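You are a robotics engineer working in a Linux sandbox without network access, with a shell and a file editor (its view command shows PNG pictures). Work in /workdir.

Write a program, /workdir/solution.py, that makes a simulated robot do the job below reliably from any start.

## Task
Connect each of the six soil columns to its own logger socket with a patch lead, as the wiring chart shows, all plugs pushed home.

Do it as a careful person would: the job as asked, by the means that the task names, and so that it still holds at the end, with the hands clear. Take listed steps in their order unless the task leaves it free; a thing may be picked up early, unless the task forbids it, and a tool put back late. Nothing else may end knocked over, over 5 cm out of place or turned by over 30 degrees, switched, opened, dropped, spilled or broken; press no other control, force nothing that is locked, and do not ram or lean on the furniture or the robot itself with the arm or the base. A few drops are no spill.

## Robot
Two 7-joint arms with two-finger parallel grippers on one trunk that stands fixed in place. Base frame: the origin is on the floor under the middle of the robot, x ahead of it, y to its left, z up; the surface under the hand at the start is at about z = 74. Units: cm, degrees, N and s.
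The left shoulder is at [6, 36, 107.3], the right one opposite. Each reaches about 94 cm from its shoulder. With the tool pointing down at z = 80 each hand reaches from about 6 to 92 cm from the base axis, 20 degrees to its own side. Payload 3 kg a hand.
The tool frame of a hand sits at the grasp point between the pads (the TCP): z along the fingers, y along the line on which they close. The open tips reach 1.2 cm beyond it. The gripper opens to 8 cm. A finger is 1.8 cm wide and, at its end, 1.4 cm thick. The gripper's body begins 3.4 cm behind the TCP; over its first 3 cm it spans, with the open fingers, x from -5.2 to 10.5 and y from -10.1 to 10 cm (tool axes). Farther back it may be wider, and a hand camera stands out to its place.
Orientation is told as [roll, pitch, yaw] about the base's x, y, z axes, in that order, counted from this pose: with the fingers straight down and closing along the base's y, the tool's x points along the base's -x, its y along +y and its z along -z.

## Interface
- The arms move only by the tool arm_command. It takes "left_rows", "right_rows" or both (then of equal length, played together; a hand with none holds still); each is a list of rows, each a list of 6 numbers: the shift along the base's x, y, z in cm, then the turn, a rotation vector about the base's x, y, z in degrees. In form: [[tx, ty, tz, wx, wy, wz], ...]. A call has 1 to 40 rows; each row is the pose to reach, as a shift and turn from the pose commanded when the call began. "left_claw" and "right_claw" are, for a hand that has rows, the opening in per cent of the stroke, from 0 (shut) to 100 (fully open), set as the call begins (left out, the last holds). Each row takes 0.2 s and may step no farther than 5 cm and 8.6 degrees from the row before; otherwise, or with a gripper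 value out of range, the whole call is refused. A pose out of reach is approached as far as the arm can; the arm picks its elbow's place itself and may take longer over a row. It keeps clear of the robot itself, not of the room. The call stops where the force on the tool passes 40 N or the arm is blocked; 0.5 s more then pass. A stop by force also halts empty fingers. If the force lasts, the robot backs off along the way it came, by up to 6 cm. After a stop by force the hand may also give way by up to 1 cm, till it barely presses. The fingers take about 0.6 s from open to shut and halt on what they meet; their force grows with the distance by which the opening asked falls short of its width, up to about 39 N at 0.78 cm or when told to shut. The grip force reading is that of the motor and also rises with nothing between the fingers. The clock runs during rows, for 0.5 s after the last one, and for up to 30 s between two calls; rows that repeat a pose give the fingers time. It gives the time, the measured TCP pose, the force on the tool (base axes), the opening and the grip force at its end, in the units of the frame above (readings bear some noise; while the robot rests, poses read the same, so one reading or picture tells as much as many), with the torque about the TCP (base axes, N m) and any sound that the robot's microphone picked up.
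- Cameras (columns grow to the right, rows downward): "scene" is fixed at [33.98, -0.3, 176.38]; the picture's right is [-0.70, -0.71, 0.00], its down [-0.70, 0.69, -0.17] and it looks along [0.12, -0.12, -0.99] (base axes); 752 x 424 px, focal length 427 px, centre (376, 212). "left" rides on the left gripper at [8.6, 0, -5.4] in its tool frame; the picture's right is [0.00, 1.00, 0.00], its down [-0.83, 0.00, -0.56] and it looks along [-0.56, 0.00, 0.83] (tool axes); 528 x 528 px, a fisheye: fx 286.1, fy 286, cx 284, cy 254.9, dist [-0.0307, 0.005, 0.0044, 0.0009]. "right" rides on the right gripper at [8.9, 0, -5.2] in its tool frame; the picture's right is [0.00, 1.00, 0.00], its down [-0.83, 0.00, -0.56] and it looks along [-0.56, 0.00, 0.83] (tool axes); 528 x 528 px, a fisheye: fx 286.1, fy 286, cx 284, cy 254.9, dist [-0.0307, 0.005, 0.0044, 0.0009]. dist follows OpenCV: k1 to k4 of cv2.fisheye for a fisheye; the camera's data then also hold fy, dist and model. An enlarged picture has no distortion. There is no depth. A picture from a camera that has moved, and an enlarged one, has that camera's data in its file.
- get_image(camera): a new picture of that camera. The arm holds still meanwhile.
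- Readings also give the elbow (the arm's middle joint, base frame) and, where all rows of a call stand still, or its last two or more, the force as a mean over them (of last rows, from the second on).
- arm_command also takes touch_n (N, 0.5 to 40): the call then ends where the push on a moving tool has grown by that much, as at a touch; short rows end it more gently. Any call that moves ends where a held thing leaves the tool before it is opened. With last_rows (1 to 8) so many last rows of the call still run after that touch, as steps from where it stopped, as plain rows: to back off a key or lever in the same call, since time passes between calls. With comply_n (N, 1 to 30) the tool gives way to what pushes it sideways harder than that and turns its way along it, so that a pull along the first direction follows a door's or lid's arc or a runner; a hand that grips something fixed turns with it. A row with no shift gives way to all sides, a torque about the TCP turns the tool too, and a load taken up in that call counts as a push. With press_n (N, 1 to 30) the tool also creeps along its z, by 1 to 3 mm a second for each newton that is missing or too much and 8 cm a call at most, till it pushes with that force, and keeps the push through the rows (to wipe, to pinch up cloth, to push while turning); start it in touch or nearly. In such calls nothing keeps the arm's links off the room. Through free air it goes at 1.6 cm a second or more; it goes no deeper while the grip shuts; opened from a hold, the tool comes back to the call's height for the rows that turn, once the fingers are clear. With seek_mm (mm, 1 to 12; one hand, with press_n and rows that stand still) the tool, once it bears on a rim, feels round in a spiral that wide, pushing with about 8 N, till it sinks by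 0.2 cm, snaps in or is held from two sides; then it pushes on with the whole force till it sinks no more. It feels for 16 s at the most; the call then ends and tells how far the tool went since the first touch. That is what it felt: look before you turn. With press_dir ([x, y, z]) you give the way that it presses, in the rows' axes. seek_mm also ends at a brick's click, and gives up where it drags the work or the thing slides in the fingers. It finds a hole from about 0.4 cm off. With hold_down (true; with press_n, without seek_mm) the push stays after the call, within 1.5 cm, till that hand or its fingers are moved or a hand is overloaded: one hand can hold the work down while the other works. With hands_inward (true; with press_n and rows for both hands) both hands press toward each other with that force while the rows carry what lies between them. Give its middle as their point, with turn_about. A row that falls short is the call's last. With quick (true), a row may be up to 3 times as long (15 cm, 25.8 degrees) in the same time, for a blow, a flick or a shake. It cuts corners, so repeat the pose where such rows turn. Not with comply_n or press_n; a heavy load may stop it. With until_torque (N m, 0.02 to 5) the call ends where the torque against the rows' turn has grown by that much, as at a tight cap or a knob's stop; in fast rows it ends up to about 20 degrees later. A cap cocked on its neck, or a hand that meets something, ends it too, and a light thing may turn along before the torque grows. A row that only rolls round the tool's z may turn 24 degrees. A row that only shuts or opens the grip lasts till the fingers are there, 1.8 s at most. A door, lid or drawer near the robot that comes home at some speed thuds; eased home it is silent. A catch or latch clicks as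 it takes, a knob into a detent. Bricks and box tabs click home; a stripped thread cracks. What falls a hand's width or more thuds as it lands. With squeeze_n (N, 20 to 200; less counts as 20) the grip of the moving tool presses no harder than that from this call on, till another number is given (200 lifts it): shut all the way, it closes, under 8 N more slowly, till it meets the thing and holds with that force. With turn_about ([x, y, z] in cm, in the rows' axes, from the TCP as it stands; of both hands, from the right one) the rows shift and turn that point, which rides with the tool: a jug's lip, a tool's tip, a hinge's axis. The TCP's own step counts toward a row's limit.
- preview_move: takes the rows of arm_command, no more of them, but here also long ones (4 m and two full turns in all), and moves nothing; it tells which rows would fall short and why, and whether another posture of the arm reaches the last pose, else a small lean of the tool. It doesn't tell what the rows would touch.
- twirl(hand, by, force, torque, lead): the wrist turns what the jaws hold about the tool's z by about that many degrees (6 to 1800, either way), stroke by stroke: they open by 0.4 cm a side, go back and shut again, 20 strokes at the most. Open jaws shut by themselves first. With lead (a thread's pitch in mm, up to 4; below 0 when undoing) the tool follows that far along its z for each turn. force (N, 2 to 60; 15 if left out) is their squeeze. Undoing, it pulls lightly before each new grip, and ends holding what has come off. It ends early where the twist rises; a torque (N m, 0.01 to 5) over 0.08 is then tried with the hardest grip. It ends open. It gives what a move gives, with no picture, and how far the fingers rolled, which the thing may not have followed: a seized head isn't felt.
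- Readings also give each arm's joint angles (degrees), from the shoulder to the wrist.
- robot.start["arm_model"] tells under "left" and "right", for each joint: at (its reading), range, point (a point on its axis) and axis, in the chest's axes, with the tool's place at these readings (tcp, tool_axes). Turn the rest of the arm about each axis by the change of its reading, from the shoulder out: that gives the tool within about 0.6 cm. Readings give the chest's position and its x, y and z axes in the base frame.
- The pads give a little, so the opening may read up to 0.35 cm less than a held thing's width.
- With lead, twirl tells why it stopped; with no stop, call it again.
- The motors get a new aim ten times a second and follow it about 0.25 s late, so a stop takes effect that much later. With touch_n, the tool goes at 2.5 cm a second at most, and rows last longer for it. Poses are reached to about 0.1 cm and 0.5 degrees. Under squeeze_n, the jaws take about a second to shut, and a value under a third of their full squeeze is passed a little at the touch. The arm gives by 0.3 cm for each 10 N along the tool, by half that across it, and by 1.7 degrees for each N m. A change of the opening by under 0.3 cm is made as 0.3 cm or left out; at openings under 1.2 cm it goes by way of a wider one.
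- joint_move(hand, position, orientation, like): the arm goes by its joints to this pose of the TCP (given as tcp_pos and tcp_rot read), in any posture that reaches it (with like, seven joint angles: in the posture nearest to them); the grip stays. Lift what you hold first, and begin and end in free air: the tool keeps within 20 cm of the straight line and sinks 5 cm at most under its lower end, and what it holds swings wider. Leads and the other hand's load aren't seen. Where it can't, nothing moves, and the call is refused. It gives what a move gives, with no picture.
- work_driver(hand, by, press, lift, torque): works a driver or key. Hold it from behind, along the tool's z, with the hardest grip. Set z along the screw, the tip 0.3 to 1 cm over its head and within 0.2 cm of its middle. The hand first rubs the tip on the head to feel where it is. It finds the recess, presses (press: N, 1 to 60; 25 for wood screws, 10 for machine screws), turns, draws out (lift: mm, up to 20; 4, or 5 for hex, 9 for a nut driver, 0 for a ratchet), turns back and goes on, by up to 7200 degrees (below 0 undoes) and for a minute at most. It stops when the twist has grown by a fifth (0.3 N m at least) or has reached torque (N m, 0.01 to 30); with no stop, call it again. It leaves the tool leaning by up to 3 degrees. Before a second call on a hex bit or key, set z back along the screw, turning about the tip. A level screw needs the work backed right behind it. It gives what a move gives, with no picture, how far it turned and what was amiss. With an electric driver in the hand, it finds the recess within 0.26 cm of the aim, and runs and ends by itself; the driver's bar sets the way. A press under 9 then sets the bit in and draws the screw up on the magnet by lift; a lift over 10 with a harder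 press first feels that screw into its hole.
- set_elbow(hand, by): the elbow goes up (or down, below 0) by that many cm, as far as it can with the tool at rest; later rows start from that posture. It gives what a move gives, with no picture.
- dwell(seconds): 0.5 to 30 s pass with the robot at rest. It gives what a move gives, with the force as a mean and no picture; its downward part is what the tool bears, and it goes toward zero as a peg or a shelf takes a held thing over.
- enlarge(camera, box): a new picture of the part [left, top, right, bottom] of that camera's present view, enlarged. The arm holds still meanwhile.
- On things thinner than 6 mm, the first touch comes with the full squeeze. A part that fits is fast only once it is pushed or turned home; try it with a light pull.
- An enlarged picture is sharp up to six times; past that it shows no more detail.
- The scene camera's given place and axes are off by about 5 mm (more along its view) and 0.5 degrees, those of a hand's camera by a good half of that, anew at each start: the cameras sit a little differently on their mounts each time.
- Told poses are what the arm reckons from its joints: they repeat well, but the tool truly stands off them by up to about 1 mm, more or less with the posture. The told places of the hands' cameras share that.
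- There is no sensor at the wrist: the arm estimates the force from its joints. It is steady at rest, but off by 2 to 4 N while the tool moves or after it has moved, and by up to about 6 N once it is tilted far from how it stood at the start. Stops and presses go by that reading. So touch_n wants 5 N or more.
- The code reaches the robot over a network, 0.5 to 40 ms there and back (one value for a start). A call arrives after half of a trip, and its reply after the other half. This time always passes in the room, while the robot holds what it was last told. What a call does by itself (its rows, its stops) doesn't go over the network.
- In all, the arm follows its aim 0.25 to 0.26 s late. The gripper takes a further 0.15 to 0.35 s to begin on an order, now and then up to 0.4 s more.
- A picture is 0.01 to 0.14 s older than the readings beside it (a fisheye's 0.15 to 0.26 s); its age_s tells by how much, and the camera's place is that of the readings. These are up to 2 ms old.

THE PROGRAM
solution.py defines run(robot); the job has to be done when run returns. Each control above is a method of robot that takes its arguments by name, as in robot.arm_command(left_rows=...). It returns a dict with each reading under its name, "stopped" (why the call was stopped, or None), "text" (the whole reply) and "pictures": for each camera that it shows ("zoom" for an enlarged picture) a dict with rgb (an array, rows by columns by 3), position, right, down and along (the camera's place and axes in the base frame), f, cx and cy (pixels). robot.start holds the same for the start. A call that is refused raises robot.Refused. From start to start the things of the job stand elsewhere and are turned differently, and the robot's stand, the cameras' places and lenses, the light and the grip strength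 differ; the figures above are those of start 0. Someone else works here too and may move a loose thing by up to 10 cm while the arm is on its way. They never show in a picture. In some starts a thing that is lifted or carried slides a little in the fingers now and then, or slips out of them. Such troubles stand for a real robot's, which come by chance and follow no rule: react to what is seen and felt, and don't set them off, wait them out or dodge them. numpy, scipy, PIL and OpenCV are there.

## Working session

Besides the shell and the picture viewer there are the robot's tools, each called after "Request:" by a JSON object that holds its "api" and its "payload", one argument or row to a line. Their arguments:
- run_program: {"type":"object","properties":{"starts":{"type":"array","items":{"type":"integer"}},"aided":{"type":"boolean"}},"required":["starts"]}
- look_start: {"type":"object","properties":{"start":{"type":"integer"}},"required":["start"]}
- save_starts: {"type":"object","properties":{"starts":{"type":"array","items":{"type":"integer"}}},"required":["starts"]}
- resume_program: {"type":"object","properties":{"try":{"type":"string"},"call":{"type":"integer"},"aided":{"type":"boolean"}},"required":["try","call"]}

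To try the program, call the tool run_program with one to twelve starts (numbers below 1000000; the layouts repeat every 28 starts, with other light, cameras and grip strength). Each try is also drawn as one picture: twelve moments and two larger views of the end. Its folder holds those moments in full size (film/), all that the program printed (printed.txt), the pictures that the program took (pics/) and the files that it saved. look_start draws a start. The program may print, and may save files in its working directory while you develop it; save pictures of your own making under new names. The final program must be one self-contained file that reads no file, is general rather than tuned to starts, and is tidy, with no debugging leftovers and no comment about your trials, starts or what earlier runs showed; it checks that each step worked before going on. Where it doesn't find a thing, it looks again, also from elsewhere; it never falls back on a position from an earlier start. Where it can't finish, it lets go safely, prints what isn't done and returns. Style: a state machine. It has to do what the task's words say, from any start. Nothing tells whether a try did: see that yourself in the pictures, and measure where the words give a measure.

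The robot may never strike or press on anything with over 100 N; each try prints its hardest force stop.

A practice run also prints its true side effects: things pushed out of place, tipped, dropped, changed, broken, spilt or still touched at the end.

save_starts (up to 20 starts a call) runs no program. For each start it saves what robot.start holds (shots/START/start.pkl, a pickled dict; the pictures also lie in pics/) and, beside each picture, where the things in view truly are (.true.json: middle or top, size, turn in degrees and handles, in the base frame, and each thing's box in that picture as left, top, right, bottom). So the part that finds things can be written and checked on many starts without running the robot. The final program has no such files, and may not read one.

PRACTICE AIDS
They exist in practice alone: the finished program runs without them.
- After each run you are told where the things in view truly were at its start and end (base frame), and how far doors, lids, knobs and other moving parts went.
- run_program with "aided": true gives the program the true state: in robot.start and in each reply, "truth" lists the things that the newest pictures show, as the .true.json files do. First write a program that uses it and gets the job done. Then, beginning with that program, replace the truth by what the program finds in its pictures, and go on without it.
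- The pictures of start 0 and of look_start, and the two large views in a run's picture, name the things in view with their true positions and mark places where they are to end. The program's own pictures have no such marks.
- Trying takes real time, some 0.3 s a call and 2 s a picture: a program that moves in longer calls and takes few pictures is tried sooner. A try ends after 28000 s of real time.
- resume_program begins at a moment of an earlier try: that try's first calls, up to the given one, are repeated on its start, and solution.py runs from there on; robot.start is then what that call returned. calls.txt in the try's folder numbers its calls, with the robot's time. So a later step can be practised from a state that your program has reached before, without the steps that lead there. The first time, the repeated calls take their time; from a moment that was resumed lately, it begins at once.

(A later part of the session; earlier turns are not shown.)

```bash
cd /workdir && cat src/a_base.py
```

```text
"""Wire six soil columns to a logger with patch leads, as the wiring chart shows.

Lengths are in cm, angles in degrees. The rig frame has its origin on the bench under the
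middle of the logger's face, u into the rig, v to the left and w up.
"""
from collections import Counter, namedtuple
from itertools import product

import cv2
import numpy as np
from scipy import ndimage
from scipy.optimize import least_squares, linear_sum_assignment, minimize
from scipy.spatial import cKDTree
from scipy.spatial.transform import Rotation

BENCH_Z = 74.0
UP = np.array([0.0, 0.0, 1.0])

# The rig: logger sockets 1 to 6, then the columns' sockets from left to right.
SOCKET_V = np.array([9.25, 5.55, 1.85, -1.85, -5.55, -9.25, 35.0, 26.5, 18.0, -18.0, -26.5, -35.0])
SOCKET_W = 4.5
LOGGER_SOCKETS, COLUMN_SOCKETS = range(6), range(6, 12)
LOGGER_DEPTH, LOGGER_HALF_WIDTH, LOGGER_HEIGHT = 9.0, 12.0, 9.0
COLUMN_U, COLUMN_RADIUS, COLUMN_HEIGHT, SOIL_HEIGHT = 5.7, 3.3, 16.5, 14.25
SWATCH_U, SWATCH_W, SWATCH_PITCH, CHART_LEAN = 17.7, 10.85, 6.4, 30.0

# A plug, measured from the middle of its square body.
BODY_HALF_LENGTH, BODY_HALF_WIDTH, PIN_LENGTH, BOOT_LENGTH = 1.3, 0.6, 1.4, 1.0
SEATED_U = -0.97  # where that middle stands when the plug is home
PLUG_PITCHES = (0.0, -14.0, -22.0, -30.0, -40.0)  # at which a plug may rest on the bench
LEAD_LENGTH, LEG_LENGTH = 52.0, 24.0  # a lead is springy and keeps a bend between two straight legs
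LEAD_HUES = {"red": 358.0, "orange": 26.0, "yellow": 52.0, "green": 135.0, "blue": 226.0, "purple": 268.0}
GREY_TINT = 0.2 * np.exp(1j * np.radians(215.0))

# The hand.
FINGER_HALF_WIDTH, FINGER_THICKNESS, FINGER_REACH, FULL_GAP = 0.9, 1.4, 1.18, 8.0
SIDE = {"left": 1, "right": -1}
SHOULDER = np.array([6.0, 36.0, 107.3])
WRIST_BACK, WRIST_OFFSET, ARM_LENGTH, OUT_OF_REACH = 20.7, 8.8, 69.5, 200.0
STIFFNESS_ALONG, STIFFNESS_ACROSS = 39.0, 17.0  # N/cm, with respect to the line from the shoulder to the tool
NATURAL_POSTURE = [0.0, 10.0, 0.0, 115.0, 0.0, 65.0, 0.0]
PARK = np.array([40.0, 50.0, 108.0])
CRUISE_Z = BENCH_Z + 18.0
GRIP_TILT, GRIP_BACK = 22.0, 0.95  # so held, a plug goes home before the hand meets the rig
OPEN_GAP = 2.3
RELEASE_HEIGHT = 1.4  # of the fingertips, which then open over whatever lies on the bench
GUARD_N, SEEK_N, SEATED_N = 10.0, 29.0, 15.0
PUSHES_N = (23.0, 26.0, 29.0, 32.0, 35.0)

Pose = namedtuple("Pose", "xyz yaw tilt")
Plug = namedtuple("Plug", "xyz yaw score pitch", defaults=(1.0, 0.0))
Spot = namedtuple("Spot", "xyz yaw length")
CableGrip = namedtuple("CableGrip", "hand pose gap spot trailing")


class Setback(Exception):
    """A step did not work out; the job goes on from a fresh look at the bench."""


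def heard(reply, sound):
    return any(line.startswith("heard") and sound in line for line in reply["text"].splitlines())


def heading(yaw):
    return np.array([np.cos(np.radians(yaw)), np.sin(np.radians(yaw)), 0.0])


def direction(yaw, pitch):
    return np.cos(np.radians(pitch)) * heading(yaw) + np.sin(np.radians(pitch)) * UP


def bearing(vector):
    return np.degrees(np.arctan2(vector[1], vector[0]))


def wrap(angle):
    return (angle + 180.0) % 360.0 - 180.0


def tool_axes(yaw, tilt, roll=0.0):
    """Tool axes (columns) with the fingers tilted from straight down toward the heading."""
    return Rotation.from_euler("xyz", [roll, -tilt, yaw], degrees=True).as_matrix() * [-1.0, 1.0, -1.0]


def tip_drop(tilt):
    """How far the lowest edge of the fingertips lies under the TCP."""
    return FINGER_REACH * np.cos(np.radians(tilt)) + FINGER_HALF_WIDTH * abs(np.sin(np.radians(tilt)))


class View:
    """A picture with its camera model."""

    def __init__(self, picture, shift=0.0):
        self.rgb = picture["rgb"].astype(np.float32)
        self.position = np.array(picture["position"], float) + shift
        left, _, right = np.linalg.svd(np.array([picture["right"], picture["down"], picture["along"]], float).T)
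        self.axes = left @ right
        self.focal = np.array([picture["f"], picture.get("fy", picture["f"])])
        self.centre = np.array([picture["cx"], picture["cy"]])
        self.dist = np.array(picture["dist"]) if picture.get("model") == "fisheye" else None

    def project(self, points):
        local = (np.asarray(points, float) - self.position) @ self.axes
        if self.dist is None:
            return self.centre + self.focal * local[..., :2] / np.maximum(local[..., 2:], 1e-3)
        radius = np.hypot(local[..., 0], local[..., 1]) + 1e-9
        angle = np.arctan2(radius, local[..., 2])
        bent = angle * np.polyval(np.r_[self.dist[::-1], 1.0], angle ** 2)
        return self.centre + self.focal * local[..., :2] * (bent / radius)[..., None]

    def colours(self, points):
        return sample(self.rgb, self.project(points))


def sample(image, pixels):
    """Interpolated image values at a two-dimensional array of pixel positions; zero outside."""
    pixels = np.clip(pixels, -1e4, 1e4).astype(np.float32)
    return cv2.remap(image, pixels[..., 0], pixels[..., 1], cv2.INTER_LINEAR)


def grid(origin, row_axis, row_span, column_axis, column_span, cell):
    """Points of a plane patch, as an array of rows by columns."""
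    rows = np.arange(row_span[0], row_span[1] + cell / 2, cell)
    columns = np.arange(column_span[0], column_span[1] + cell / 2, cell)
    return origin + rows[:, None, None] * row_axis + columns[None, :, None] * column_axis


class Hand:
    """One arm: moves in terms of position, heading and tilt, and takes calibrated pictures."""

    def __init__(self, robot, name):
        self.robot, self.name, self.side = robot, name, SIDE[name]
        self.shoulder = SHOULDER * [1, self.side, 1]
        self.mount_error = np.zeros(3)
        self.white = None
        self.shut = self.heard_pop = False
        self.yaw = 0.0
        self.read(robot.start)

    def read(self, reply):
        roll, pitch, yaw = reply[self.name + "_tcp_rot"]
        self.xyz = np.array(reply[self.name + "_tcp_pos"], float)
        self.axes = tool_axes(yaw, -pitch, roll)
        self.yaw += wrap(yaw - self.yaw)
        self.tilt = -pitch
        self.gap = reply[self.name + "_finger_gap"]
        self.force = np.array(reply[self.name + "_ft_force"], float)
        self.joints = reply[self.name + "_joint angles"]
        self.stopped = bool(reply["stopped"])
        self.heard_pop |= heard(reply, "pop")

    @property
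    def pose(self):
        return Pose(self.xyz, self.yaw, self.tilt)

    def twist(self, pose):
        """How far the heading of a pose lies from the middle of the wrist's range."""
        return wrap(pose.yaw - bearing(pose.xyz - self.shoulder) + 45.0 * self.side)

    def unwound(self, pose):
        """The same pose with its heading inside the range that the wrist can turn through."""
        middle = bearing(pose.xyz - self.shoulder) - 45.0 * self.side
        return pose._replace(yaw=middle + self.twist(pose))

    def strain(self, *poses):
        """How awkward the worst of these poses is: the arm's extension, plus penalties."""
        def strain_at(pose):
            along = direction(pose.yaw, pose.tilt - 90.0)
            arm = pose.xyz - WRIST_BACK * along - self.shoulder
            extension = np.hypot(arm @ along, np.linalg.norm(arm - (arm @ along) * along) - WRIST_OFFSET)
            twist = self.twist(pose) * self.side
            folded = twist > 0.0 and pose.tilt > 5.0 and np.linalg.norm((pose.xyz - self.shoulder)[:2]) < 46.0
            return max(extension, 50.0) + 0.3 * max(abs(twist) - 110.0, 0.0) + 25.0 * folded + OUT_OF_REACH * (extension > ARM_LENGTH)

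        return max(map(strain_at, poses))

    def give(self, force):
        """How far the arm's aim has to lie beyond the tool for the tool to push with this force."""
        line = (self.xyz - self.shoulder) / np.linalg.norm(self.xyz - self.shoulder)
        along = (force @ line) * line
        return along / STIFFNESS_ALONG + (force - along) / STIFFNESS_ACROSS

    def rows_to(self, poses):
        return [[*map(float, pose.xyz - self.xyz),
                 *map(float, Rotation.from_matrix(tool_axes(pose.yaw, pose.tilt) @ self.axes.T).as_rotvec(degrees=True))]
                for pose in poses]

    def path(self, waypoints, step, turn):
        poses, last = [], self.pose
        for goal in waypoints:
            angle = np.hypot(goal.yaw - last.yaw, goal.tilt - last.tilt)
            count = int(np.ceil(max(np.linalg.norm(goal.xyz - last.xyz) / step, angle / turn, 1e-6)))
            poses += [Pose(*(a + (b - a) * (k + 1) / count for a, b in zip(last, goal))) for k in range(count)]
            last = goal
        return poses

    def command(self, rows, gap=None, **options):
        options[self.name + "_rows"] = rows
        if gap is not None:
            self.shut = gap == 0.0
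            options[self.name + "_claw"] = float(np.clip(100.0 * gap / FULL_GAP, 0.0, 100.0))
        reply = self.robot.arm_command(**options)
        self.read(reply)
        return reply

    def move(self, *waypoints, step=4.0, turn=7.5, gap=None, **options):
        """Pass through the waypoints and come to rest; tell whether the last one was reached."""
        poses = self.path(waypoints, step, turn)
        poses += poses[-1:] * 2
        while poses:
            count = 1
            while count < min(len(poses), 40) and abs(poses[count].yaw - self.yaw) < 140.0:
                count += 1
            if self.command(self.rows_to(poses[:count]), gap, **options)["stopped"]:
                return False
            if np.linalg.norm(self.xyz - poses[count - 1].xyz) > 0.8:
                return False
            poses = poses[count:]
        return abs(self.yaw - waypoints[-1].yaw) < 3.0

    def go(self, *waypoints, **options):
        if not self.move(*waypoints, **options):
            raise Setback(f"the {self.name} hand did not get to {np.round(waypoints[-1].xyz, 1)}")

    def travel(self, goal, gap=None):
        """Go to a pose with nothing in the hand, by way of a height that clears the columns."""
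        height = max(CRUISE_Z, min(self.xyz[2], goal.xyz[2]))
        start, end = (pose._replace(xyz=np.r_[pose.xyz[:2], max(pose.xyz[2], height)]) for pose in (self.pose, goal))
        if np.linalg.norm((goal.xyz - self.xyz)[:2]) < 3.0 and abs(goal.yaw - self.yaw) < 20.0:
            return self.move(goal, gap=gap)
        return self.move(start, end, goal, gap=gap)

    def straighten(self, pose):
        """Go by the joints to a pose high over the bench, which puts a wandering elbow back."""
        self.read(self.robot.joint_move(hand=self.name, position=pose.xyz.tolist(), like=NATURAL_POSTURE,
                                        orientation=[0.0, -float(pose.tilt), float(wrap(pose.yaw))]))
        self.yaw = wrap(self.yaw)

    def retire(self, pose):
        """Travel to a pose high over the bench and end there in the arm's natural posture."""
        arrived = np.linalg.norm(pose.xyz - self.xyz) < 0.5 and abs(pose.yaw - self.yaw) < 3.0 or self.travel(pose)
        if not arrived and self.stopped:
            raise Setback(f"something holds the {self.name} hand back")
        if not arrived or max(abs(self.joints[2]), abs(self.joints[4])) > 40.0:
            self.straighten(pose)

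    def park(self):
        self.retire(Pose(PARK * [1, self.side, 1], 0.0, 0.0))

    def shifted(self, shift):
        return Pose(self.xyz + shift, self.yaw, self.tilt)

    def hover(self, height):
        """Go up or down, as far as nothing resists, till the fingertips are that far over the bench."""
        rise = BENCH_Z + height + tip_drop(self.tilt) - self.xyz[2]
        if abs(rise) > 0.3:
            self.move(self.shifted(rise * UP), touch_n=GUARD_N)

    def set_gap(self, gap):
        self.command([[0.0] * 6] * 6, gap)

    def look(self, box=None):
        if box is None:
            picture = self.robot.get_image(camera=self.name)["pictures"][self.name]
        else:
            picture = self.robot.enlarge(camera=self.name, box=[int(round(b)) for b in box])["pictures"]["zoom"]
        return View(picture, self.axes @ self.mount_error)

    def pixel_of(self, point):
        """Where a point would show in this hand's plain picture now."""
        start = self.robot.start
        roll, pitch, yaw = start[self.name + "_tcp_rot"]
        local = (point - self.xyz) @ self.axes - self.mount_error
        return View(start["pictures"][self.name]).project(
            start[self.name + "_tcp_pos"] + tool_axes(yaw, -pitch, roll) @ local)

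    def look_closely(self, point, half_size):
        """An enlarged picture round a point, half_size pixels of the plain picture to each side."""
        size = self.robot.start["pictures"][self.name]["rgb"].shape[0]
        middle = np.clip(self.pixel_of(point), half_size, size - half_size)
        return self.look(np.r_[middle - half_size, middle + half_size])


def fit_outline(view, image, outline, start, spread, reaches):
    """Fit a model's outline to the places where the image falls off most steeply outward.

    outline(params) gives points on the model's edges and their outward normals in the picture.
    Returns the parameters and the share of the points that lie on an edge.
    """
    params = np.array(start, float)
    for reach in reaches:
        place, normals = outline(params)
        offsets = np.arange(-reach - 3.0, reach + 3.01, 0.5)
        pixels = view.project(place(params))
        profiles = sample(image, pixels[:, None] + offsets[None, :, None] * normals[:, None])
        fall = -ndimage.gaussian_filter1d(profiles, 2.5, axis=1, order=1, mode="nearest")[:, 6:-6]
        offsets = offsets[6:-6]
        best = np.argmax(fall * (1.0 - 0.3 * (offsets / reach) ** 2), axis=1)
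        strength = np.maximum(fall[np.arange(len(best)), best], 0.0)
        weights = np.clip(strength / (0.5 * np.median(strength) + 1e-9), 0.0, 1.0)
        targets = pixels + offsets[best, None] * normals

        def misfit(values):
            return np.sum((view.project(place(values)) - targets) * normals, axis=1)

        params = least_squares(lambda values: np.r_[weights * misfit(values), (values - start) / spread],
                               params, loss="cauchy", f_scale=max(1.0, reach / 6.0)).x
    return params, float(np.mean((np.abs(misfit(params)) < 2.0) & (weights > 0.5)))


def pad_outline(gap):
    """Points (tool frame) on the edges of the black pads as the hand's camera sees them, and outward steps."""
    points, steps = [], []
    for side in (-1.0, 1.0):
        for first, last, outward in (((0.88, 0.1, 0.87), (0.88, 0.75, 0.87), (0.0, 0.0, 1.0)),
                                     ((-0.88, -0.01, 0.7), (-0.88, -0.01, -0.45), (0.0, -1.0, 0.0)),
                                     ((-0.88, 0.1, -0.6), (-0.88, 0.7, -0.6), (0.0, 0.0, -1.0))):
            edge = (np.linspace(first, last, 12) + [0.0, gap / 2, 0.0]) * [1.0, side, 1.0]
            points.append(edge)
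            steps.append(np.tile(np.multiply(outward, [1.0, side, 1.0]), (len(edge), 1)))
    return np.vstack(points), np.vstack(steps)


def measure_mount(hand):
    """Find how far the camera sits off its told place from where it sees the open pads."""
    centre = hand.pixel_of(hand.xyz)
    view = hand.look(np.r_[centre - [160, 100], centre + [160, 80]])
    points, steps = pad_outline(hand.gap)

    def place(error):
        return hand.xyz + (points - error) @ hand.axes.T

    def outline(error):
        normals = view.project(place(error) + 0.05 * steps @ hand.axes.T) - view.project(place(error))
        return place, normals / np.linalg.norm(normals, axis=1, keepdims=True)

    darkness = -view.rgb.mean(axis=2)
    smooth = cv2.GaussianBlur(np.log(8.0 - darkness), (0, 0), 1.5)
    span = np.arange(-0.9, 0.91, 0.075)
    trials = np.stack(np.meshgrid(span, span, span), axis=-1).reshape(-1, 1, 3)
    pixels, normals = view.project(place(trials)), outline(np.zeros(3))[1]
    contrast = np.clip(sample(smooth, pixels + 3 * normals) - sample(smooth, pixels - 3 * normals), -0.8, 0.8)
    rough = trials[np.argmax(contrast.sum(axis=1)), 0]
    error, share = fit_outline(view, darkness, outline, rough, np.full(3, 1.0), (5.0, 3.0))
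    return hand.mount_error + error, share
```

```bash
cd /workdir && cat src/b_rig.py src/c_map.py
```

```text
class Rig:
    """Where the logger and the columns stand."""

    def __init__(self, origin, yaw):
        self.origin, self.yaw = np.array(origin, float), yaw
        self.axes = np.column_stack([heading(yaw), heading(yaw + 90.0), UP])
        self.inward, self.leftward = self.axes[:, 0], self.axes[:, 1]

    def point(self, u, v, w=0.0):
        return self.origin + self.axes @ [u, v, w]

    def local(self, points):
        return (points - self.origin) @ self.axes

    def socket(self, index):
        return self.point(0.0, SOCKET_V[index], SOCKET_W)

    def flat(self, point):
        """A point's place on the bench as the complex number u + iv."""
        return complex(*self.local(point)[:2])

    def seated_plug(self, index, short=0.0):
        return Plug(self.point(SEATED_U - short, SOCKET_V[index], SOCKET_W), self.yaw)

    def pose(self, u, v, w, yaw=0.0, tilt=0.0):
        return Pose(self.point(u, v, w), self.yaw + yaw, tilt)


def hand_hull():
    """Points on the outside of the hand (tool frame), fingers left out."""
    def block(xs, ys, zs):
        return np.stack(np.meshgrid(xs, ys, zs), axis=-1).reshape(-1, 3)

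    across = np.linspace(-10.2, 10.2, 18)
    turns = np.radians(np.arange(0, 360, 20))
    return np.vstack([block([-2.0, 0.0, 2.0], across, [-3.4]),
                      block([-2.7, 2.7], across, [-6.0]),
                      block([-3.2, 3.2], across, [-9.5]),
                      block([-5.2, -4.0], np.linspace(-2.2, 2.2, 5), [-4.55, -8.8]),
                      block([7.0, 8.8, 10.5], [-1.8, 0.0, 1.8], [-4.5, -8.0]),
                      np.column_stack([6.0 * np.cos(turns), 6.0 * np.sin(turns), np.full(len(turns), -11.0)])])


HAND_HULL = hand_hull()


def hand_clearance(rig, pose, plugged, gap=3.0):
    """Least distance between the hand at this pose and the rig with its plugged-in plugs."""
    fingers = [(x, y, z) for x in (-FINGER_HALF_WIDTH, FINGER_HALF_WIDTH)
               for thickness, z in ((FINGER_THICKNESS, FINGER_REACH), (2.6, -2.5))
               for y in np.linspace(-1.0, 1.0, 11) * (gap / 2 + thickness)]
    u, v, w = rig.local(pose.xyz + np.vstack([HAND_HULL, fingers]) @ tool_axes(pose.yaw, pose.tilt).T).T

    def to_block(front, middle, half_width, top):
        gaps = np.array([front - u, np.abs(v - middle) - half_width, w - top])
        return np.where(gaps.max(axis=0) > 0, np.linalg.norm(np.maximum(gaps, 0), axis=0), gaps.max(axis=0))

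    distances = [to_block(0.0, 0.0, LOGGER_HALF_WIDTH, LOGGER_HEIGHT), to_block(0.0, 0.0, 39.0, 0.4)]
    for middle in SOCKET_V[COLUMN_SOCKETS]:
        distances.append(to_block(0.0, middle, 1.7, SOCKET_W + 1.7))
        distances.append(np.maximum(np.hypot(u - COLUMN_U, v - middle) - COLUMN_RADIUS, w - COLUMN_HEIGHT))
    distances += [to_block(-3.5, SOCKET_V[index], 0.7, SOCKET_W + 0.6) for index in plugged]
    return float(np.min(distances))


def find_logger(views):
    """Rough place of the rig from the logger's green top, or None."""
    cell = 0.3
    points = grid(np.array([0.0, 0.0, BENCH_Z + LOGGER_HEIGHT]), heading(0), (30, 105), heading(90), (-60, 60), cell)
    green = np.zeros(points.shape[:2], np.float32)
    for view in views:
        hue, saturation, value = cv2.split(cv2.cvtColor(view.colours(points) / 255.0, cv2.COLOR_RGB2HSV))
        green += (hue > 135) & (hue < 195) & (saturation > 0.3) & (value > 0.12)
    offsets = grid(np.zeros(3), heading(0), (-18, 18), heading(90), (-18, 18), cell)
    best_area, best = 60.0, None
    for yaw in np.arange(-30.0, 30.1, 1.5):
        u, v = offsets @ heading(yaw), np.abs(offsets @ heading(yaw + 90.0))
        top = (u > 0) & (u < LOGGER_DEPTH) & (v < LOGGER_HALF_WIDTH)
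        rim = (u > -1.5) & (u < LOGGER_DEPTH + 1.5) & (v < LOGGER_HALF_WIDTH + 1.5)
        area = cv2.filter2D(green, -1, (2.0 * top - rim).astype(np.float32)) * cell ** 2
        index = np.unravel_index(np.argmax(area), area.shape)
        if area[index] > best_area:
            best_area, best = area[index], Rig([*points[index][:2], BENCH_Z], yaw)
    return best


def find_hole(view, rig, place, reach, ring=(0.36, 0.52)):
    """Pixel of a round dark hole in a plain face within reach of the given place, or None."""
    cell = 0.025
    span = (-reach - 0.6, reach + 0.6)
    points = grid(place, UP, span, rig.leftward, span, cell)
    grey = view.colours(points).mean(axis=2)
    if grey.min() <= 0.0:
        return None
    wide = cv2.GaussianBlur(grey, (0, 0), 0.36 / cell)
    dip = (1.0 - cv2.GaussianBlur(grey, (0, 0), 0.12 / cell) / wide) * (np.linalg.norm(points - place, axis=2) < reach)
    index = np.unravel_index(np.argmax(dip), dip.shape)
    radius = np.linalg.norm(points - points[index], axis=2)
    rim = cv2.GaussianBlur(grey, (0, 0), 0.04 / cell)[(radius > ring[0]) & (radius < ring[1])]
    if dip[index] < 0.12 or rim.std() > 0.09 * rim.mean():
        return None
    weights = np.maximum(0.88 * rim.mean() - grey, 0.0) * (radius < ring[0])
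    return view.project(np.tensordot(weights, points, 2) / weights.sum())


def fit_rig(views, rough):
    """Exact place of the rig from the socket holes in close views, or None."""
    dips = []
    for view in views:
        grey = view.rgb.mean(axis=2) + 1.0
        dips.append(np.clip(1.0 - cv2.GaussianBlur(grey, (0, 0), 1.5) / cv2.GaussianBlur(grey, (0, 0), 5.0), 0.0, 0.15))
    spans = np.arange(-2.0, 2.01, 0.1), np.arange(-4.5, 4.51, 0.1), [-0.3, 0.0, 0.3]
    shifts = np.stack(np.meshgrid(*spans), axis=-1).reshape(-1, 1, 3) @ rough.axes.T
    best_score, rig = -1.0, rough
    for yaw in rough.yaw + np.arange(-4.5, 4.51, 0.25):
        holes = np.array([Rig(rough.origin, yaw).socket(index) for index in range(12)])
        scores = sum(sample(dip, view.project(holes + shifts)).sum(axis=1) for view, dip in zip(views, dips))
        if scores.max() > best_score:
            best_score, rig = scores.max(), Rig(rough.origin + shifts[np.argmax(scores), 0], yaw)
    for reach in (0.7, 0.4):
        found = [(view, index, find_hole(view, rig, rig.socket(index), reach)) for view in views for index in range(12)
                 if np.linalg.norm(rig.socket(index) - view.position) < 33.0]
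        found = [item for item in found if item[2] is not None]
        if len({index for _, index, _ in found}) < 8:
            return None

        def misfit(params):
            return np.concatenate([view.project(Rig(params[:3], params[3]).socket(index)) - pixel
                                   for view, index, pixel in found])

        params = least_squares(misfit, np.r_[rig.origin, rig.yaw], loss="soft_l1").x
        rig = Rig(params[:3], params[3])
    return Rig([*params[:2], BENCH_Z], params[3]) if np.percentile(np.abs(misfit(params)), 80) < 3.5 else None


def bench_colour(view, rig):
    """The bench's colour in this picture; colours are judged relative to it."""
    colours = view.colours(grid(rig.origin, rig.inward, (-28, -2), rig.leftward, (-36, 36), 0.5)).reshape(-1, 3)
    return np.median(colours[colours.min(axis=1) > 25.0], axis=0)


def read_swatches(view, rig):
    """Colours of the row of six swatches on the chart, socket 1 first."""
    slope = np.sin(np.radians(CHART_LEAN)) * rig.inward + np.cos(np.radians(CHART_LEAN)) * UP
    pitch, half_width, half_height = 32, 4, 6
    best_score, best = -1.0, None
    for scale in np.arange(0.8, 1.25, 0.015):
        image = view.colours(grid(rig.point(SWATCH_U, 0.0, SWATCH_W), slope, (-10, 10), -rig.leftward, (-40, 40),
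                                  scale * SWATCH_PITCH / pitch))
        logs = np.log(image + 10.0)
        size = (2 * half_width + 1, 2 * half_height + 1)
        inside = cv2.blur(logs, size)
        uneven = np.sqrt(np.maximum(cv2.blur(logs ** 2, size) - inside ** 2, 0.0).sum(axis=2))
        beside, below = cv2.blur(logs, (3, size[1])), cv2.blur(logs, (size[0], 2))
        card = [np.roll(beside, 11, 1), np.roll(beside, -11, 1), np.roll(below, 12, 0), np.roll(below, -12, 0)]
        contrast = np.min([np.linalg.norm(inside - side, axis=2) for side in card], axis=0)
        boxed = np.clip(contrast - uneven - np.linalg.norm(card[0] - card[1], axis=2), 0.0, 0.3)
        boxed = np.sqrt(cv2.blur(boxed, (3, 3)).clip(0.0))
        for rise in np.arange(-4.0, 4.1, 0.5):
            steps = np.round(np.outer(np.arange(6) - 2.5, [rise, pitch])).astype(int)
            score = sum(np.roll(boxed, tuple(-step), (0, 1)) for step in steps)
            if score.max() > best_score:
                rows, columns = ((np.unravel_index(np.argmax(score), score.shape) + steps) % score.shape).T
                best_score, best = score.max(), cv2.blur(image, (5, 7))[rows, columns]
    return best / bench_colour(view, rig)


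def soil_colour(view, rig, index):
    top = grid(rig.point(COLUMN_U, SOCKET_V[index], SOIL_HEIGHT), rig.inward, (-1.2, 1.2), rig.leftward, (-1.2, 1.2), 0.2)
    return np.median(view.colours(top), axis=(0, 1)) / bench_colour(view, rig)


def match_soils(soils, swatches):
    """The swatch for each soil, the worst colour misfit and the margin over the next best pairing."""
    def features(colours):
        logs = np.log(np.asarray(colours) + 0.03)
        logs -= logs.mean(axis=0)
        return logs - 0.6 * logs.mean(axis=1, keepdims=True)

    cost = np.sum((features(soils)[:, None] - features(swatches)[None]) ** 2, axis=2)
    order = linear_sum_assignment(cost)[1]
    margin = min(cost[a, order[b]] + cost[b, order[a]] - cost[a, order[a]] - cost[b, order[b]]
                 for a in range(6) for b in range(a))
    return tuple(map(int, order)), float(cost[range(6), order].max()), float(margin)


def lead_masks(relative, blur):
    """For each lead, the pixels of its colour in an image given relative to the bench's colour.

    Tints between the bench's beige and plain grey count as no colour; glare and blur only add those.
    A blurred edge, up to blur pixels wide, is cut at half its height.
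    """
    hue, saturation, value = cv2.split(cv2.cvtColor(relative.astype(np.float32), cv2.COLOR_RGB2HSV))
    tint = saturation * np.exp(1j * np.radians(hue))
    vividness = np.abs(tint - GREY_TINT * np.clip((tint / GREY_TINT).real, -0.3, 1.3))
    gaps = np.abs(wrap(np.angle(tint - GREY_TINT / 2, deg=True)[..., None] - np.array(list(LEAD_HUES.values()))))
    chroma = (vividness * value).astype(np.float32)
    least = np.maximum(0.05, 0.45 * cv2.dilate(chroma, np.ones((2 * blur + 1,) * 2)))
    coloured = (vividness > 0.13) & (chroma > least) & (gaps.min(axis=-1) < 35.0)
    return {colour: coloured & (gaps.argmin(axis=-1) == k) for k, colour in enumerate(LEAD_HUES)}


def snagged_finger(hand, held=None):
    """The side, along the tool's y, of a finger that has a cable on the ledge over its pad; or 0."""
    view = hand.look()
    relative = cv2.GaussianBlur(view.rgb, (0, 0), 1.0) / hand.white
    for side in (-1, 1):
        ledge = grid(hand.xyz + hand.axes @ [0.0, side * hand.gap / 2, -0.6], hand.axes[:, 0], (-0.6, 0.6),
                     side * hand.axes[:, 1], (0.15, 1.3), 0.05)
        masks = lead_masks(sample(relative, view.project(ledge)), 0)
        if any(mask.mean() > 0.12 for colour, mask in masks.items() if colour != held):
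            return side
    return 0


class BenchMap:
    """A picture laid flat on the bench in front of the rig, sorted into leads and bare bench."""

    def __init__(self, view, rig, white, u_span, v_span, cell, height=BODY_HALF_WIDTH):
        self.view, self.rig, self.cell = view, rig, cell
        self.corner = np.array([u_span[0], v_span[0]])
        self.points = grid(rig.point(0, 0, height), rig.inward, u_span, rig.leftward, v_span, cell)
        relative = cv2.GaussianBlur(view.colours(self.points), (0, 0), 0.04 / cell) / white
        value = relative.max(axis=2)
        self.seen = ndimage.binary_erosion(value > 0.02, iterations=2, border_value=1)
        small = cv2.resize(value, None, fx=cell / 0.4, fy=cell / 0.4, interpolation=cv2.INTER_AREA)
        level = cv2.resize(ndimage.median_filter(small, 13), value.shape[::-1])
        wide = cv2.getStructuringElement(cv2.MORPH_ELLIPSE, (int(2.8 / cell),) * 2)
        self.leads = {colour: mask & self.seen & (cv2.dilate(cv2.erode(mask.astype(np.uint8), wide), wide, iterations=2) == 0)
                      for colour, mask in lead_masks(relative, round(0.3 / cell)).items()}
        self.coloured = np.any(list(self.leads.values()), axis=0)
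        self.dark = self.seen & (value < 0.4 * level) & (value - relative.min(axis=2) < 0.12)
        self.coloured &= ~self.dark
        self.bodies = ndimage.binary_opening(self.coloured, np.ones((round(0.8 / cell),) * 2))

    def in_line(self, points, z):
        """The places at this height that show where these points do."""
        camera = self.view.position
        return camera + (z - camera[2]) / (points[..., 2:] - camera[2]) * (points - camera)

    def cell_of(self, points):
        """Map positions (column, row) at which the camera shows these points."""
        return ((self.rig.local(self.in_line(points, self.points[0, 0, 2]))[..., :2] - self.corner) / self.cell)[..., ::-1]

    def stamp(self, image, points, value, origin=0.0):
        """Fill the outline of a convex thing as it shows in the map."""
        corners = np.round((self.cell_of(points) - origin) * 16).astype(np.int32)
        cv2.fillConvexPoly(image, cv2.convexHull(corners), value, shift=4)

    def plugs(self, colour, least_score=0.33, pitches=(0.0,)):
        """The plugs of this colour that lie in the map, best match first."""
        own = self.leads[colour] & ~self.dark
        depth = ndimage.distance_transform_edt(cv2.morphologyEx(own.astype(np.uint8), cv2.MORPH_CLOSE, np.ones((3, 3))))
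        hidden = ndimage.binary_dilation(self.others(colour), iterations=round(0.15 / self.cell)) & ~own
        found = []
        for _ in range(8):
            index = np.unravel_index(np.argmax(depth), depth.shape)
            if depth[index] * self.cell < 0.33:
                break
            depth[np.linalg.norm(self.points - self.points[index], axis=2) < 1.6] = 0.0
            found.append(self.match_plug(own, hidden, index, pitches))
        best = []
        for plug in sorted(found, key=lambda plug: -plug.score):
            if plug.score > least_score and all(np.linalg.norm(plug.xyz - other.xyz) > 1.1 for other in best):
                best.append(plug)
        return best

    def match_plug(self, own, hidden, index, pitches):
        """The best fit of a plug's body and dark boot near a cell. Other leads may hide parts of it, and
        a cable that is held up may tip it onto its nose."""
        half, slack = int(2.9 / self.cell), int(1.3 / self.cell)
        size = half + slack
        layers = [np.where(own, 1.0, np.where(hidden, 0.5, -1.0)),
                  np.where(self.dark, 1.0, np.where(hidden, 0.4, -0.5)),
                  own * 1.0]
        layers = [np.pad(layer, size)[index[0]:index[0] + 2 * size + 1, index[1]:index[1] + 2 * size + 1]
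                  .astype(np.float32) for layer in layers]
        middle, origin = self.points[index], np.array(index[::-1]) - half

        def trial(yaw, pitch):
            slope = abs(np.sin(np.radians(pitch)))
            z = middle[2] + max(BODY_HALF_LENGTH * slope, (BODY_HALF_LENGTH + PIN_LENGTH) * slope - 0.45)
            centre, axis = self.in_line(middle, z), direction(yaw, pitch)
            body, boot, core, halo = np.zeros((4, 2 * half + 1, 2 * half + 1), np.float32)
            self.stamp(halo, box_corners(centre, axis, (-1.7, 1.8), 1.05, 0.6), 1.0, origin)
            self.stamp(body, box_corners(centre, axis, (-1.25, 1.25), 0.58 - self.cell / 2, 0.58 - self.cell), 1.0, origin)
            self.stamp(boot, boot_outline(centre, axis), 1.0, origin)
            self.stamp(core, box_corners(centre, axis, (-2.1, -1.35), 0.22, 0.22), 1.0, origin)
            if (centre - self.view.position) @ axis < BODY_HALF_LENGTH:
                boot, core = core, core * (1 - body)
            body, halo = body * (1 - boot), halo * (1 - body) * (1 - boot)
            scores = sum(weight * cv2.matchTemplate(layer, kernel, cv2.TM_CCORR) / max(kernel.sum(), 1.0)
                         for weight, layer, kernel in zip((0.75, 0.25, -0.5), layers, (body, core, halo)))
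            row, column = np.unravel_index(np.argmax(scores), scores.shape)
            shift = ((row - slack) * self.rig.inward + (column - slack) * self.rig.leftward) * self.cell
            return Plug(self.in_line(middle + shift, z), wrap(yaw), float(scores[row, column]) - 0.003 * abs(pitch), pitch)

        def best_of(yaws, pitches):
            return max((trial(yaw, pitch) for yaw, pitch in product(yaws, pitches)), key=lambda plug: plug.score)

        best = best_of(np.arange(0.0, 360.0, 10.0), pitches[::2])
        best = best_of(best.yaw + np.arange(-8.0, 8.1, 4.0), pitches)
        return best_of(best.yaw + np.arange(-3.0, 3.1, 1.0), [best.pitch])

    def patch(self, middle, yaw, along, half_width, half_height=0.0):
        """The cells in which a box shows."""
        image = np.zeros(self.seen.shape, np.uint8)
        self.stamp(image, box_corners(middle, heading(yaw), along, half_width, half_height), 1)
        return image > 0

    def area(self, mask):
        return np.count_nonzero(mask) * self.cell ** 2

    def middle(self, colour):
        return np.median(self.points[self.leads[colour]], axis=0)

    def others(self, colour):
        """The cells that show other leads, less thin fringes of mixed colour."""
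        kernel = np.ones((round(0.25 / self.cell),) * 2)
        return ndimage.binary_opening(self.coloured & ~self.leads[colour], kernel)

    def clearance(self, mask, places):
        """Distance from places (u + iv) to the nearest cell of a mask or the end of the map."""
        distances = ndimage.distance_transform_edt(np.pad(self.seen & ~mask, 1)) * self.cell
        cells = (places - complex(*self.corner)) / self.cell
        return ndimage.map_coordinates(distances, [cells.real + 1.0, cells.imag + 1.0], order=1)

    def trace(self, colour, plug):
        """Follow a lead's cable from one of its plugs, also under other leads, as far as it shows.

        Each spot gives the heading back toward the plug and the length from the plug's middle.
        """
        own = self.leads[colour] & ~self.dark
        depth = ndimage.distance_transform_edt(own) * self.cell
        support = np.where(own, np.minimum(1.3 + 3.0 * depth, 1.9), 0.8 * (self.coloured | self.dark)).astype(np.float32)
        first, step, turns = BODY_HALF_LENGTH + BOOT_LENGTH, 0.6, np.radians(np.arange(-21.0, 21.1, 7.0))
        column, row = self.cell_of(plug.xyz - first * heading(plug.yaw))
        ways = -np.exp(1j * np.radians(plug.yaw - self.rig.yaw + np.repeat([-15.0, 0.0, 15.0], 5)))
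        paths = (row + 1j * column + 1j * ways * np.tile(np.linspace(-0.4, 0.4, 5), 3) / self.cell)[:, None]
        scores, best_score, best = np.zeros(len(ways)), 1.0, None
        for _ in range(round((LEAD_LENGTH - 2.0 * first) / step)):
            ways = np.outer(ways, np.exp(1j * turns))
            ends = paths[:, -1:] + ways * step / self.cell
            fresh = np.all(np.abs(ends[..., None] - paths[:, None, :-3]) > 0.38 / self.cell, axis=2)
            gains = sample(support, np.stack([ends.imag, ends.real], axis=-1))
            scores = scores[:, None] + np.where(fresh, gains, np.minimum(gains, 0.6)) - 0.9 - 2.5 * turns ** 2
            ways, ends, scores = ways.ravel(), ends.ravel(), scores.ravel()
            order = np.argsort(-scores)
            states = np.round(ends * self.cell / 0.15) + 1e4 * np.round(np.angle(ways) / 0.15)
            keep = order[np.sort(np.unique(states[order], return_index=True)[1])[:300]]
            paths, ways, scores = np.column_stack([paths[keep // len(turns)], ends[keep]]), ways[keep], scores[keep]
            if scores[0] > best_score:
                best_score, best = scores[0], paths[0]
        if best is None:
            return []
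        points = self.points[0, 0] + self.cell * (np.outer(best.real, self.rig.inward) + np.outer(best.imag, self.rig.leftward))
        tangents = ndimage.gaussian_filter1d(points, 1.0, axis=0, order=1, mode="nearest")
        return [Spot(point, bearing(-tangent), first + step * k) for k, (point, tangent) in enumerate(zip(points, tangents))]

    def course(self, colour, plugs, length, thickness=1):
        """The cells along which a lead runs for that length from these plugs."""
        image = np.zeros(self.seen.shape, np.uint8)
        for plug in plugs:
            line = [plug.xyz] + [spot.xyz for spot in self.trace(colour, plug) if spot.length < length]
            cv2.polylines(image, [np.round(self.cell_of(np.array(line))).astype(np.int32)], False, 1, thickness)
        return image > 0

    def crossings(self, colour, plugs):
        """For each lead, the places (rig frame) where it lies over the legs that run from these plugs."""
        legs = self.course(colour, plugs, LEAD_LENGTH / 2)
        return {other: self.rig.local(self.points[mask & legs]) for other, mask in self.leads.items()}

    def clutter(self, colour, spots):
        """For each spot of a cable, the offsets of the nearby cells that show anything but this stretch of it."""
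        shown = self.coloured | self.dark
        things, foreign = self.points[shown], self.others(colour)[shown]
        tree, line = cKDTree(things), np.array([spot.xyz for spot in spots])
        for k, spot in enumerate(spots):
            near = tree.query_ball_point(spot.xyz, 3.4)
            distances = np.linalg.norm(things[near][:, None] - line, axis=2)
            aside = np.abs(np.arange(len(line)) - k)
            other_strand = np.any((distances < 0.4) & (aside > 12), axis=1)
            yield things[near][foreign[near] | other_strand | (distances[:, aside < 5].min(axis=1) > 0.55)] - spot.xyz


def cross_axes(axis):
    """The level and the upward direction at right angles to an axis."""
    side = np.cross(UP, axis) / np.linalg.norm(axis[:2])
    return side, np.cross(axis, side)


def box_corners(middle, axis, along, half_width, half_height):
    side, top = cross_axes(axis)
    return np.array([middle + a * axis + b * side + c * top
                     for c in (-half_height, half_height) for a in along for b in (-half_width, half_width)])


def ring(middle, axis, radius):
    side, top = cross_axes(axis)
    turns = np.radians(np.arange(0, 360, 30))[:, None]
    return middle + radius * (np.cos(turns) * side + np.sin(turns) * top)


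def boot_outline(middle, axis):
    return np.vstack([ring(middle - BODY_HALF_LENGTH * axis, axis, 0.42),
                      ring(middle - (BODY_HALF_LENGTH + BOOT_LENGTH) * axis, axis, 0.28)])


def fit_plug(view, white, colour, middle, yaw):
    """Shift along, rise and pitch of a plug seen from behind, against its expected middle, and the match."""
    relative = cv2.GaussianBlur(cv2.resize(view.rgb, None, fx=0.5, fy=0.5, interpolation=cv2.INTER_AREA), (0, 0), 1.0) / white
    own, brightness, side = lead_masks(relative, 0)[colour], relative.max(axis=2), heading(yaw + 90.0)
    slack = np.array([0.8, 0.9, 30.0])
    bounds = np.sort(view.project(middle + np.outer([-1.3, -0.9, -0.6, 0.6, 0.9, 1.3], side))[:, 0] / 2).astype(int).clip(0)
    left, _, within, _, right = (own[:, first:last].sum(axis=1, keepdims=True) for first, last in zip(bounds, bounds[1:]))
    edged = (within >= 3) & (left + right < 3)  # glare whitens the top face but not its edges
    edged[:max(int(view.project(middle - BODY_HALF_LENGTH * heading(yaw) - 0.1 * UP)[1] / 2), 0)] = False
    on_top = np.where(edged | own, 0.7, -0.7)
    on_body = np.where(own, 1.0, np.where(brightness < 0.2, 0.0, -1.0))
    on_boot = np.where(~own & (brightness < 0.45), 2.0, -2.0)

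    def match(params):
        centre, axis = middle + params[0] * heading(yaw) + params[1] * UP, direction(yaw, params[2])
        body = box_corners(centre, axis, (-1.25, 1.25), 0.57, 0.57)
        tail = centre - (BODY_HALF_LENGTH + BOOT_LENGTH) * axis
        cable = np.vstack([ring(tail, axis, 0.2), ring(tail - 2.0 * axis, axis, 0.2)])
        parts = ((body[4:], on_top), (body[[0, 1, 4, 5]], on_body), (boot_outline(centre, axis), on_boot), (cable, 0.3 * on_body))
        drawn = np.zeros(own.shape, np.uint8)
        for label, (points, _) in enumerate(parts, 1):
            corners = np.round((view.project(points) - 0.5) * 8).astype(np.int32)
            cv2.fillConvexPoly(drawn, cv2.convexHull(corners), label, shift=4)
        return sum(gain[drawn == label].sum() for label, (_, gain) in enumerate(parts, 1)), np.count_nonzero(drawn) + 1.0

    def merit(params):
        return match(params)[0] / nominal_area - 0.03 * np.sum((params / slack) ** 2)

    nominal_area = match(np.zeros(3))[1]
    trials = np.stack(np.meshgrid([0.0], np.linspace(-1, 1, 13), np.linspace(-1, 1, 11)), axis=-1).reshape(-1, 3) * slack
    best = max(trials, key=merit)
    for size in (0.25, 0.1):
        best = minimize(lambda params: -merit(params), best, method="Nelder-Mead",
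                        options={"initial_simplex": best + np.vstack([np.zeros(3), np.diag(slack) * size]), "maxfev": 120}).x
    gain, area = match(best)
    return best, gain / area
```

```bash
cd /workdir && cat dev.py build.py ed.py st.py lg.py sh2.py t39.py
```

```text
# ---- development harness ----
import pickle as _pickle, inspect as _inspect, time as _time
_LOG = open('log.txt', 'w')
_PICS = []
def log(*a):
    _print(*a, file=_LOG, flush=True)
_print = print
def _stack(skip=('new', 'travel', 'command', 'move', 'go', 'look', 'look_closely', '_command', '_look', '<module>', '<listcomp>', '_stack')):
    names = []
    f = _inspect.currentframe()
    while f is not None and f.f_code.co_name != 'run':
        if f.f_code.co_name not in skip: names.append(f.f_code.co_name)
        f = f.f_back
    return '<'.join(names[:3])
_old_command, _old_look = Hand.command, Hand.look
_N = [0]
def _command(self, rows, gap=None, **options):
    shown = dict(options)
    o = _old_command(self, rows, gap, **options)
    _N[0] += 1
    extra = [l[:160] for l in o['text'].split('\n') if l and not l.startswith(('left_', 'right_', 'chest', 't:', 'left j', 'right j', 'stops so', 'stopped'))]
    log(f"#{_N[0]} t{o['t']:.0f} {self.name[0]} {_stack()} n{len(rows)}", shown or '', '' if gap is None else f'gap>{gap:.1f}', '->', np.round(self.xyz, 2), f'y{self.yaw:.1f} t{self.tilt:.1f} F', self.force, 'gap', self.gap, (o['stopped'] or '')[:70], extra or '', 'SNAP' * heard(o, 'snap'), 'POP' * heard(o, 'pop'))
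    return o
def _look(self, box=None):
    v = _old_look(self, box)
    _N[0] += 1
    d = {k: x for k, x in vars(v).items() if k != 'rgb'}
    ok, png = cv2.imencode('.png', v.rgb.astype(np.uint8))
    item = dict(view=d, png=png, tag=_stack(), n=_N[0], hand=self.name, xyz=self.xyz, axes=self.axes, yaw=self.yaw, tilt=self.tilt, gap=self.gap, mount=self.mount_error.copy(), note=dict(NOTE))
    with open('P.pkl', 'ab') as f: _pickle.dump(item, f)
    log(f"#{_N[0]} pic {self.name[0]} {_stack()}")
    return v
NOTE = {}
_old_straighten = Hand.straighten
def _straighten(self, pose):
    before = np.round(self.joints).astype(int).tolist()
    _N[0] += 1
    _old_straighten(self, pose)
    log(f"#{_N[0]} straighten {self.name[0]}", before, '->', np.round(self.joints).astype(int).tolist())
Hand.straighten = _straighten
Hand.command, Hand.look = _command, _look

def _fmt(x):
    if isinstance(x, np.ndarray): return str(np.round(x, 2).tolist())
    if isinstance(x, (float, np.floating)): return f'{x:.2f}'
    if isinstance(x, (tuple, list)): return '(' + ', '.join(map(_fmt, x)) + ')'
    return getattr(x, '__name__', None) or getattr(x, 'name', None) or str(x)
def _trace(owner, name, state=False):
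    old = owner[name] if isinstance(owner, dict) else getattr(owner, name)
    def new(*a, **k):
        if state:
            j = a[0]
            log(f'== {name} {j.colour} socket {j.socket} plug', _fmt(j.plug and (j.rig.local(j.plug.xyz), j.plug.yaw, j.plug.score)))
            NOTE.update(colour=j.colour, socket=j.socket, plugged=dict(j.plugged), rig=j.rig and (j.rig.origin, j.rig.yaw), white={h.name: h.white for h in j.hands})
            _COUNT[name] += 1
        try:
            r = old(*a, **k)
        except Setback as e:
            if state: log('!! SETBACK', e)
            raise
        if not state: log(f'   {name}', _fmt(r))
        return r
    new.__name__ = name
    if isinstance(owner, dict): owner[name] = new
    else: setattr(owner, name, new)
_COUNT = Counter()
for _n in 'calibrate find_rig measure_rig read_chart plan_wiring survey pick carry insert push_home release reseat haul check_all recover'.split(): _trace(Job, _n, True)
for _n in 'shortfall loose_plugs choose_cable_grip choose_laying locate_cable is_hemmed_in order_leads'.split(): _trace(Job, _n)
for _n in 'fit_plug measure_mount match_soils is_covered snagged_finger'.split(): _trace(globals(), _n)
def print(*a):
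    log('PRINT', *a)
    if not str(a[0]).startswith('Setback'): _print(*a, {k: _COUNT[k] for k in ('pick', 'haul', 'push_home', 'reseat', 'recover')})
_old_choose = Job.choose_lead
def _choose(self):
    if _COUNT['recover'] >= 12 or _COUNT['haul'] >= 20:
        log('DEV ABORT')
        return None
    return _old_choose(self)
Job.choose_lead = _choose
import sys, glob
parts=sorted(glob.glob('src/*.py'))
s=''.join(open(p).read() for p in parts)
for extra in sys.argv[1:]: s+='\n'+open(extra).read()
compile(s,'solution.py','exec')
open('solution.py','w').write(s); print(len(s.split('\n')),'lines')
def edit(p,pairs):
    s=open(p).read()
    for a,b in pairs:
        assert s.count(a)==1,(p,a,s.count(a))
        s=s.replace(a,b)
    open(p,'w').write(s)
def between(p,a,b):
    s=open(p).read(); i=s.index(a); return s[i:s.index(b,i)]
import sys,re
# compact story of a run
for d in sys.argv[1:]:
    print('#####',d)
    out=[]; lastpic=''; cov=''; n=''
    for l in open(f'runs/{d}/log.txt'):
        m=re.match(r'#(\d+) pic . (\w+)',l)
        if m and m.group(2)=='overview': lastpic=m.group(1)
        m=re.match(r'#(\d+)',l)
        if m: n=m.group(1)
        if 'loose_plugs' in l:
            q=[float(x) for x in re.findall(r'-?\d+\.?\d*',l)]
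            seen=' '.join(f'[{q[k]:.0f},{q[k+1]:.0f},{q[k+3]:.0f}°]' for k in range(0,min(len(q),12),6))
        if 'is_covered' in l: cov+='C' if 'True' in l else 'f'
        if l.startswith('== survey'): cov=''
        m=re.match(r'== (pick|haul|reseat) (\w+) socket (\d+) plug (.*)',l)
        if m:
            p=re.findall(r'-?[\d.]+',m.group(4))
            ps=f'({float(p[0]):.0f},{float(p[1]):.0f},{float(p[3]):.0f}°,{p[4][1:]})' if p else 'None'
            out.append(f"\n@{lastpic} {m.group(1)} {m.group(2)[:2]}{m.group(3)} {ps if m.group(1)=='pick' else seen} {cov}")
        m=re.match(r'\s+choose_cable_grip \((\w).*, ([\d.]+)\), \S+\)$',l)
        if m: out.append(f' {m.group(1)} L{float(m.group(2)):.0f}')
        if l.startswith('!! SETBACK'): out.append(f' !!{n} '+l[11:].strip()[:60])
        m=re.match(r'\s+locate_cable .*, ([\d.]+)\]',l)
        if m: out.append(f' h{float(m.group(1))-74:.1f}')
        if re.match(r'\s+snagged_finger -?1',l): out.append(f' SNAG{n}')
        if 'POP' in l: out.append(f' POP{n}')
        if 'passed its limit' in l: out.append(f' FORCE{n}')
        if l.startswith('== release'): out.append(' ok')
    print(''.join(out))
import sys,re
d,a,b=sys.argv[1],int(sys.argv[2]),int(sys.argv[3]); n=0
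for l in open(f'runs/{d}/log.txt'):
    m=re.match(r'#(\d+)',l)
    if m: n=int(m.group(1))
    if a<=n<=b:
        l=re.sub(r"\{'touch_n': ([\d.]+)\}",r'T\1',l.rstrip()); l=re.sub(r'\s+',' ',l); l=re.sub(r"'head pan[^']*'(, )?",'',l).replace('[]',''); print(l[:210])
from off import *
# sh2.py cols scale RUN:n,n,n RUN:n ... (upper part of the overviews)
ims=[];names=[]
for a in sys.argv[3:]:
    r,ns=a.split(':'); P={p['n']:p for p in load('runs/'+r)}
    for n in map(int,ns.split(',')):
        n=max(k for k in P if k<=n); im=bgr(view_of(P[n]).rgb)
        ims.append(cv2.resize(im[20:440] if im.shape[0]==528 else im,(528,420))); names.append(f'{r[-2:]}:{n}')
mont(ims,int(sys.argv[1]),'v/a.png',float(sys.argv[2]),names)
import re,glob,numpy as np,sys
rows=[]
def parse(l):
    m=re.search(r'-> \[([^\]]*)\] y(\S+) t(\S+) F \[([^\]]*)\]',l); return np.array(m[1].split(),float),float(m[2]),float(m[3]),np.array(m[4].split(),float)
for d in sorted(glob.glob('runs/01[6789]_*')+glob.glob('runs/02*')):
    try: L=open(d+'/log.txt').read().split('\n')
    except: continue
    for i,l in enumerate(L):
        if l.startswith('#') and 'seek_mm' in l:
            fit=[float(x) for x in re.findall(r'-?\d+\.?\d*',L[i-2])]
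            if 'fit_plug' not in L[i-2]: continue
            p0,y0,t0,f0=parse(L[i-1]); p1,y1,t1,f1=parse(l)
            pd=[float(x) for x in re.search(r"press_dir': \[([^\]]*)",l)[1].split(',')]; ry=np.degrees(np.arctan2(pd[1],pd[0]))
            later=[]
            for l2 in L[i+1:]:
                if l2.startswith('== release') or l2.startswith('!!'): break
                if 'push_home n' in l2: later.append(l2)
            side=1 if ' l insert' in l else -1
            rows.append((d[5:],l.split()[0],'SNAP' in l,any('SNAP' in x for x in later),fit[0],fit[1],fit[2],t1-t0,(y1-ry)*side,(p1-p0)[1]*side,(p1-p0)[2],(p1-p0)[0],side*(p0[1]-36*side),len(later)))
import collections
for run in sorted({r[0][:3] for r in rows}):
    R=[r for r in rows if r[0][:3]==run]; ns=[r for r in R if not r[2]]
    print(run,len(R),'no snap in seek',len(ns),'then snapped',sum(r[3] for r in ns))
A=np.array([r[2:] for r in rows],float)
names='along rise pitch dtilt yaw dy dz dx yrel'.split()
for k,n in enumerate(names):
    x=A[:,2+k]; s=A[:,0]>0
    q=np.percentile(x,[0,5,20,40,60,80,95,100])
    print(n.ljust(6),'snap',x[s].mean().round(2),x[s].std().round(2),'no',x[~s].mean().round(2),x[~s].std().round(2),'| rate by bin',[(round(float(a),2),round(float((~s)[(x>=a)&(x<=b)].mean()),2)) for a,b in zip(q,q[1:])])
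if len(sys.argv)>1:
    for r in rows:
        if not r[2] and r[0][:3] in sys.argv[1:]: print(r[:4],np.round(r[4:],2))
```

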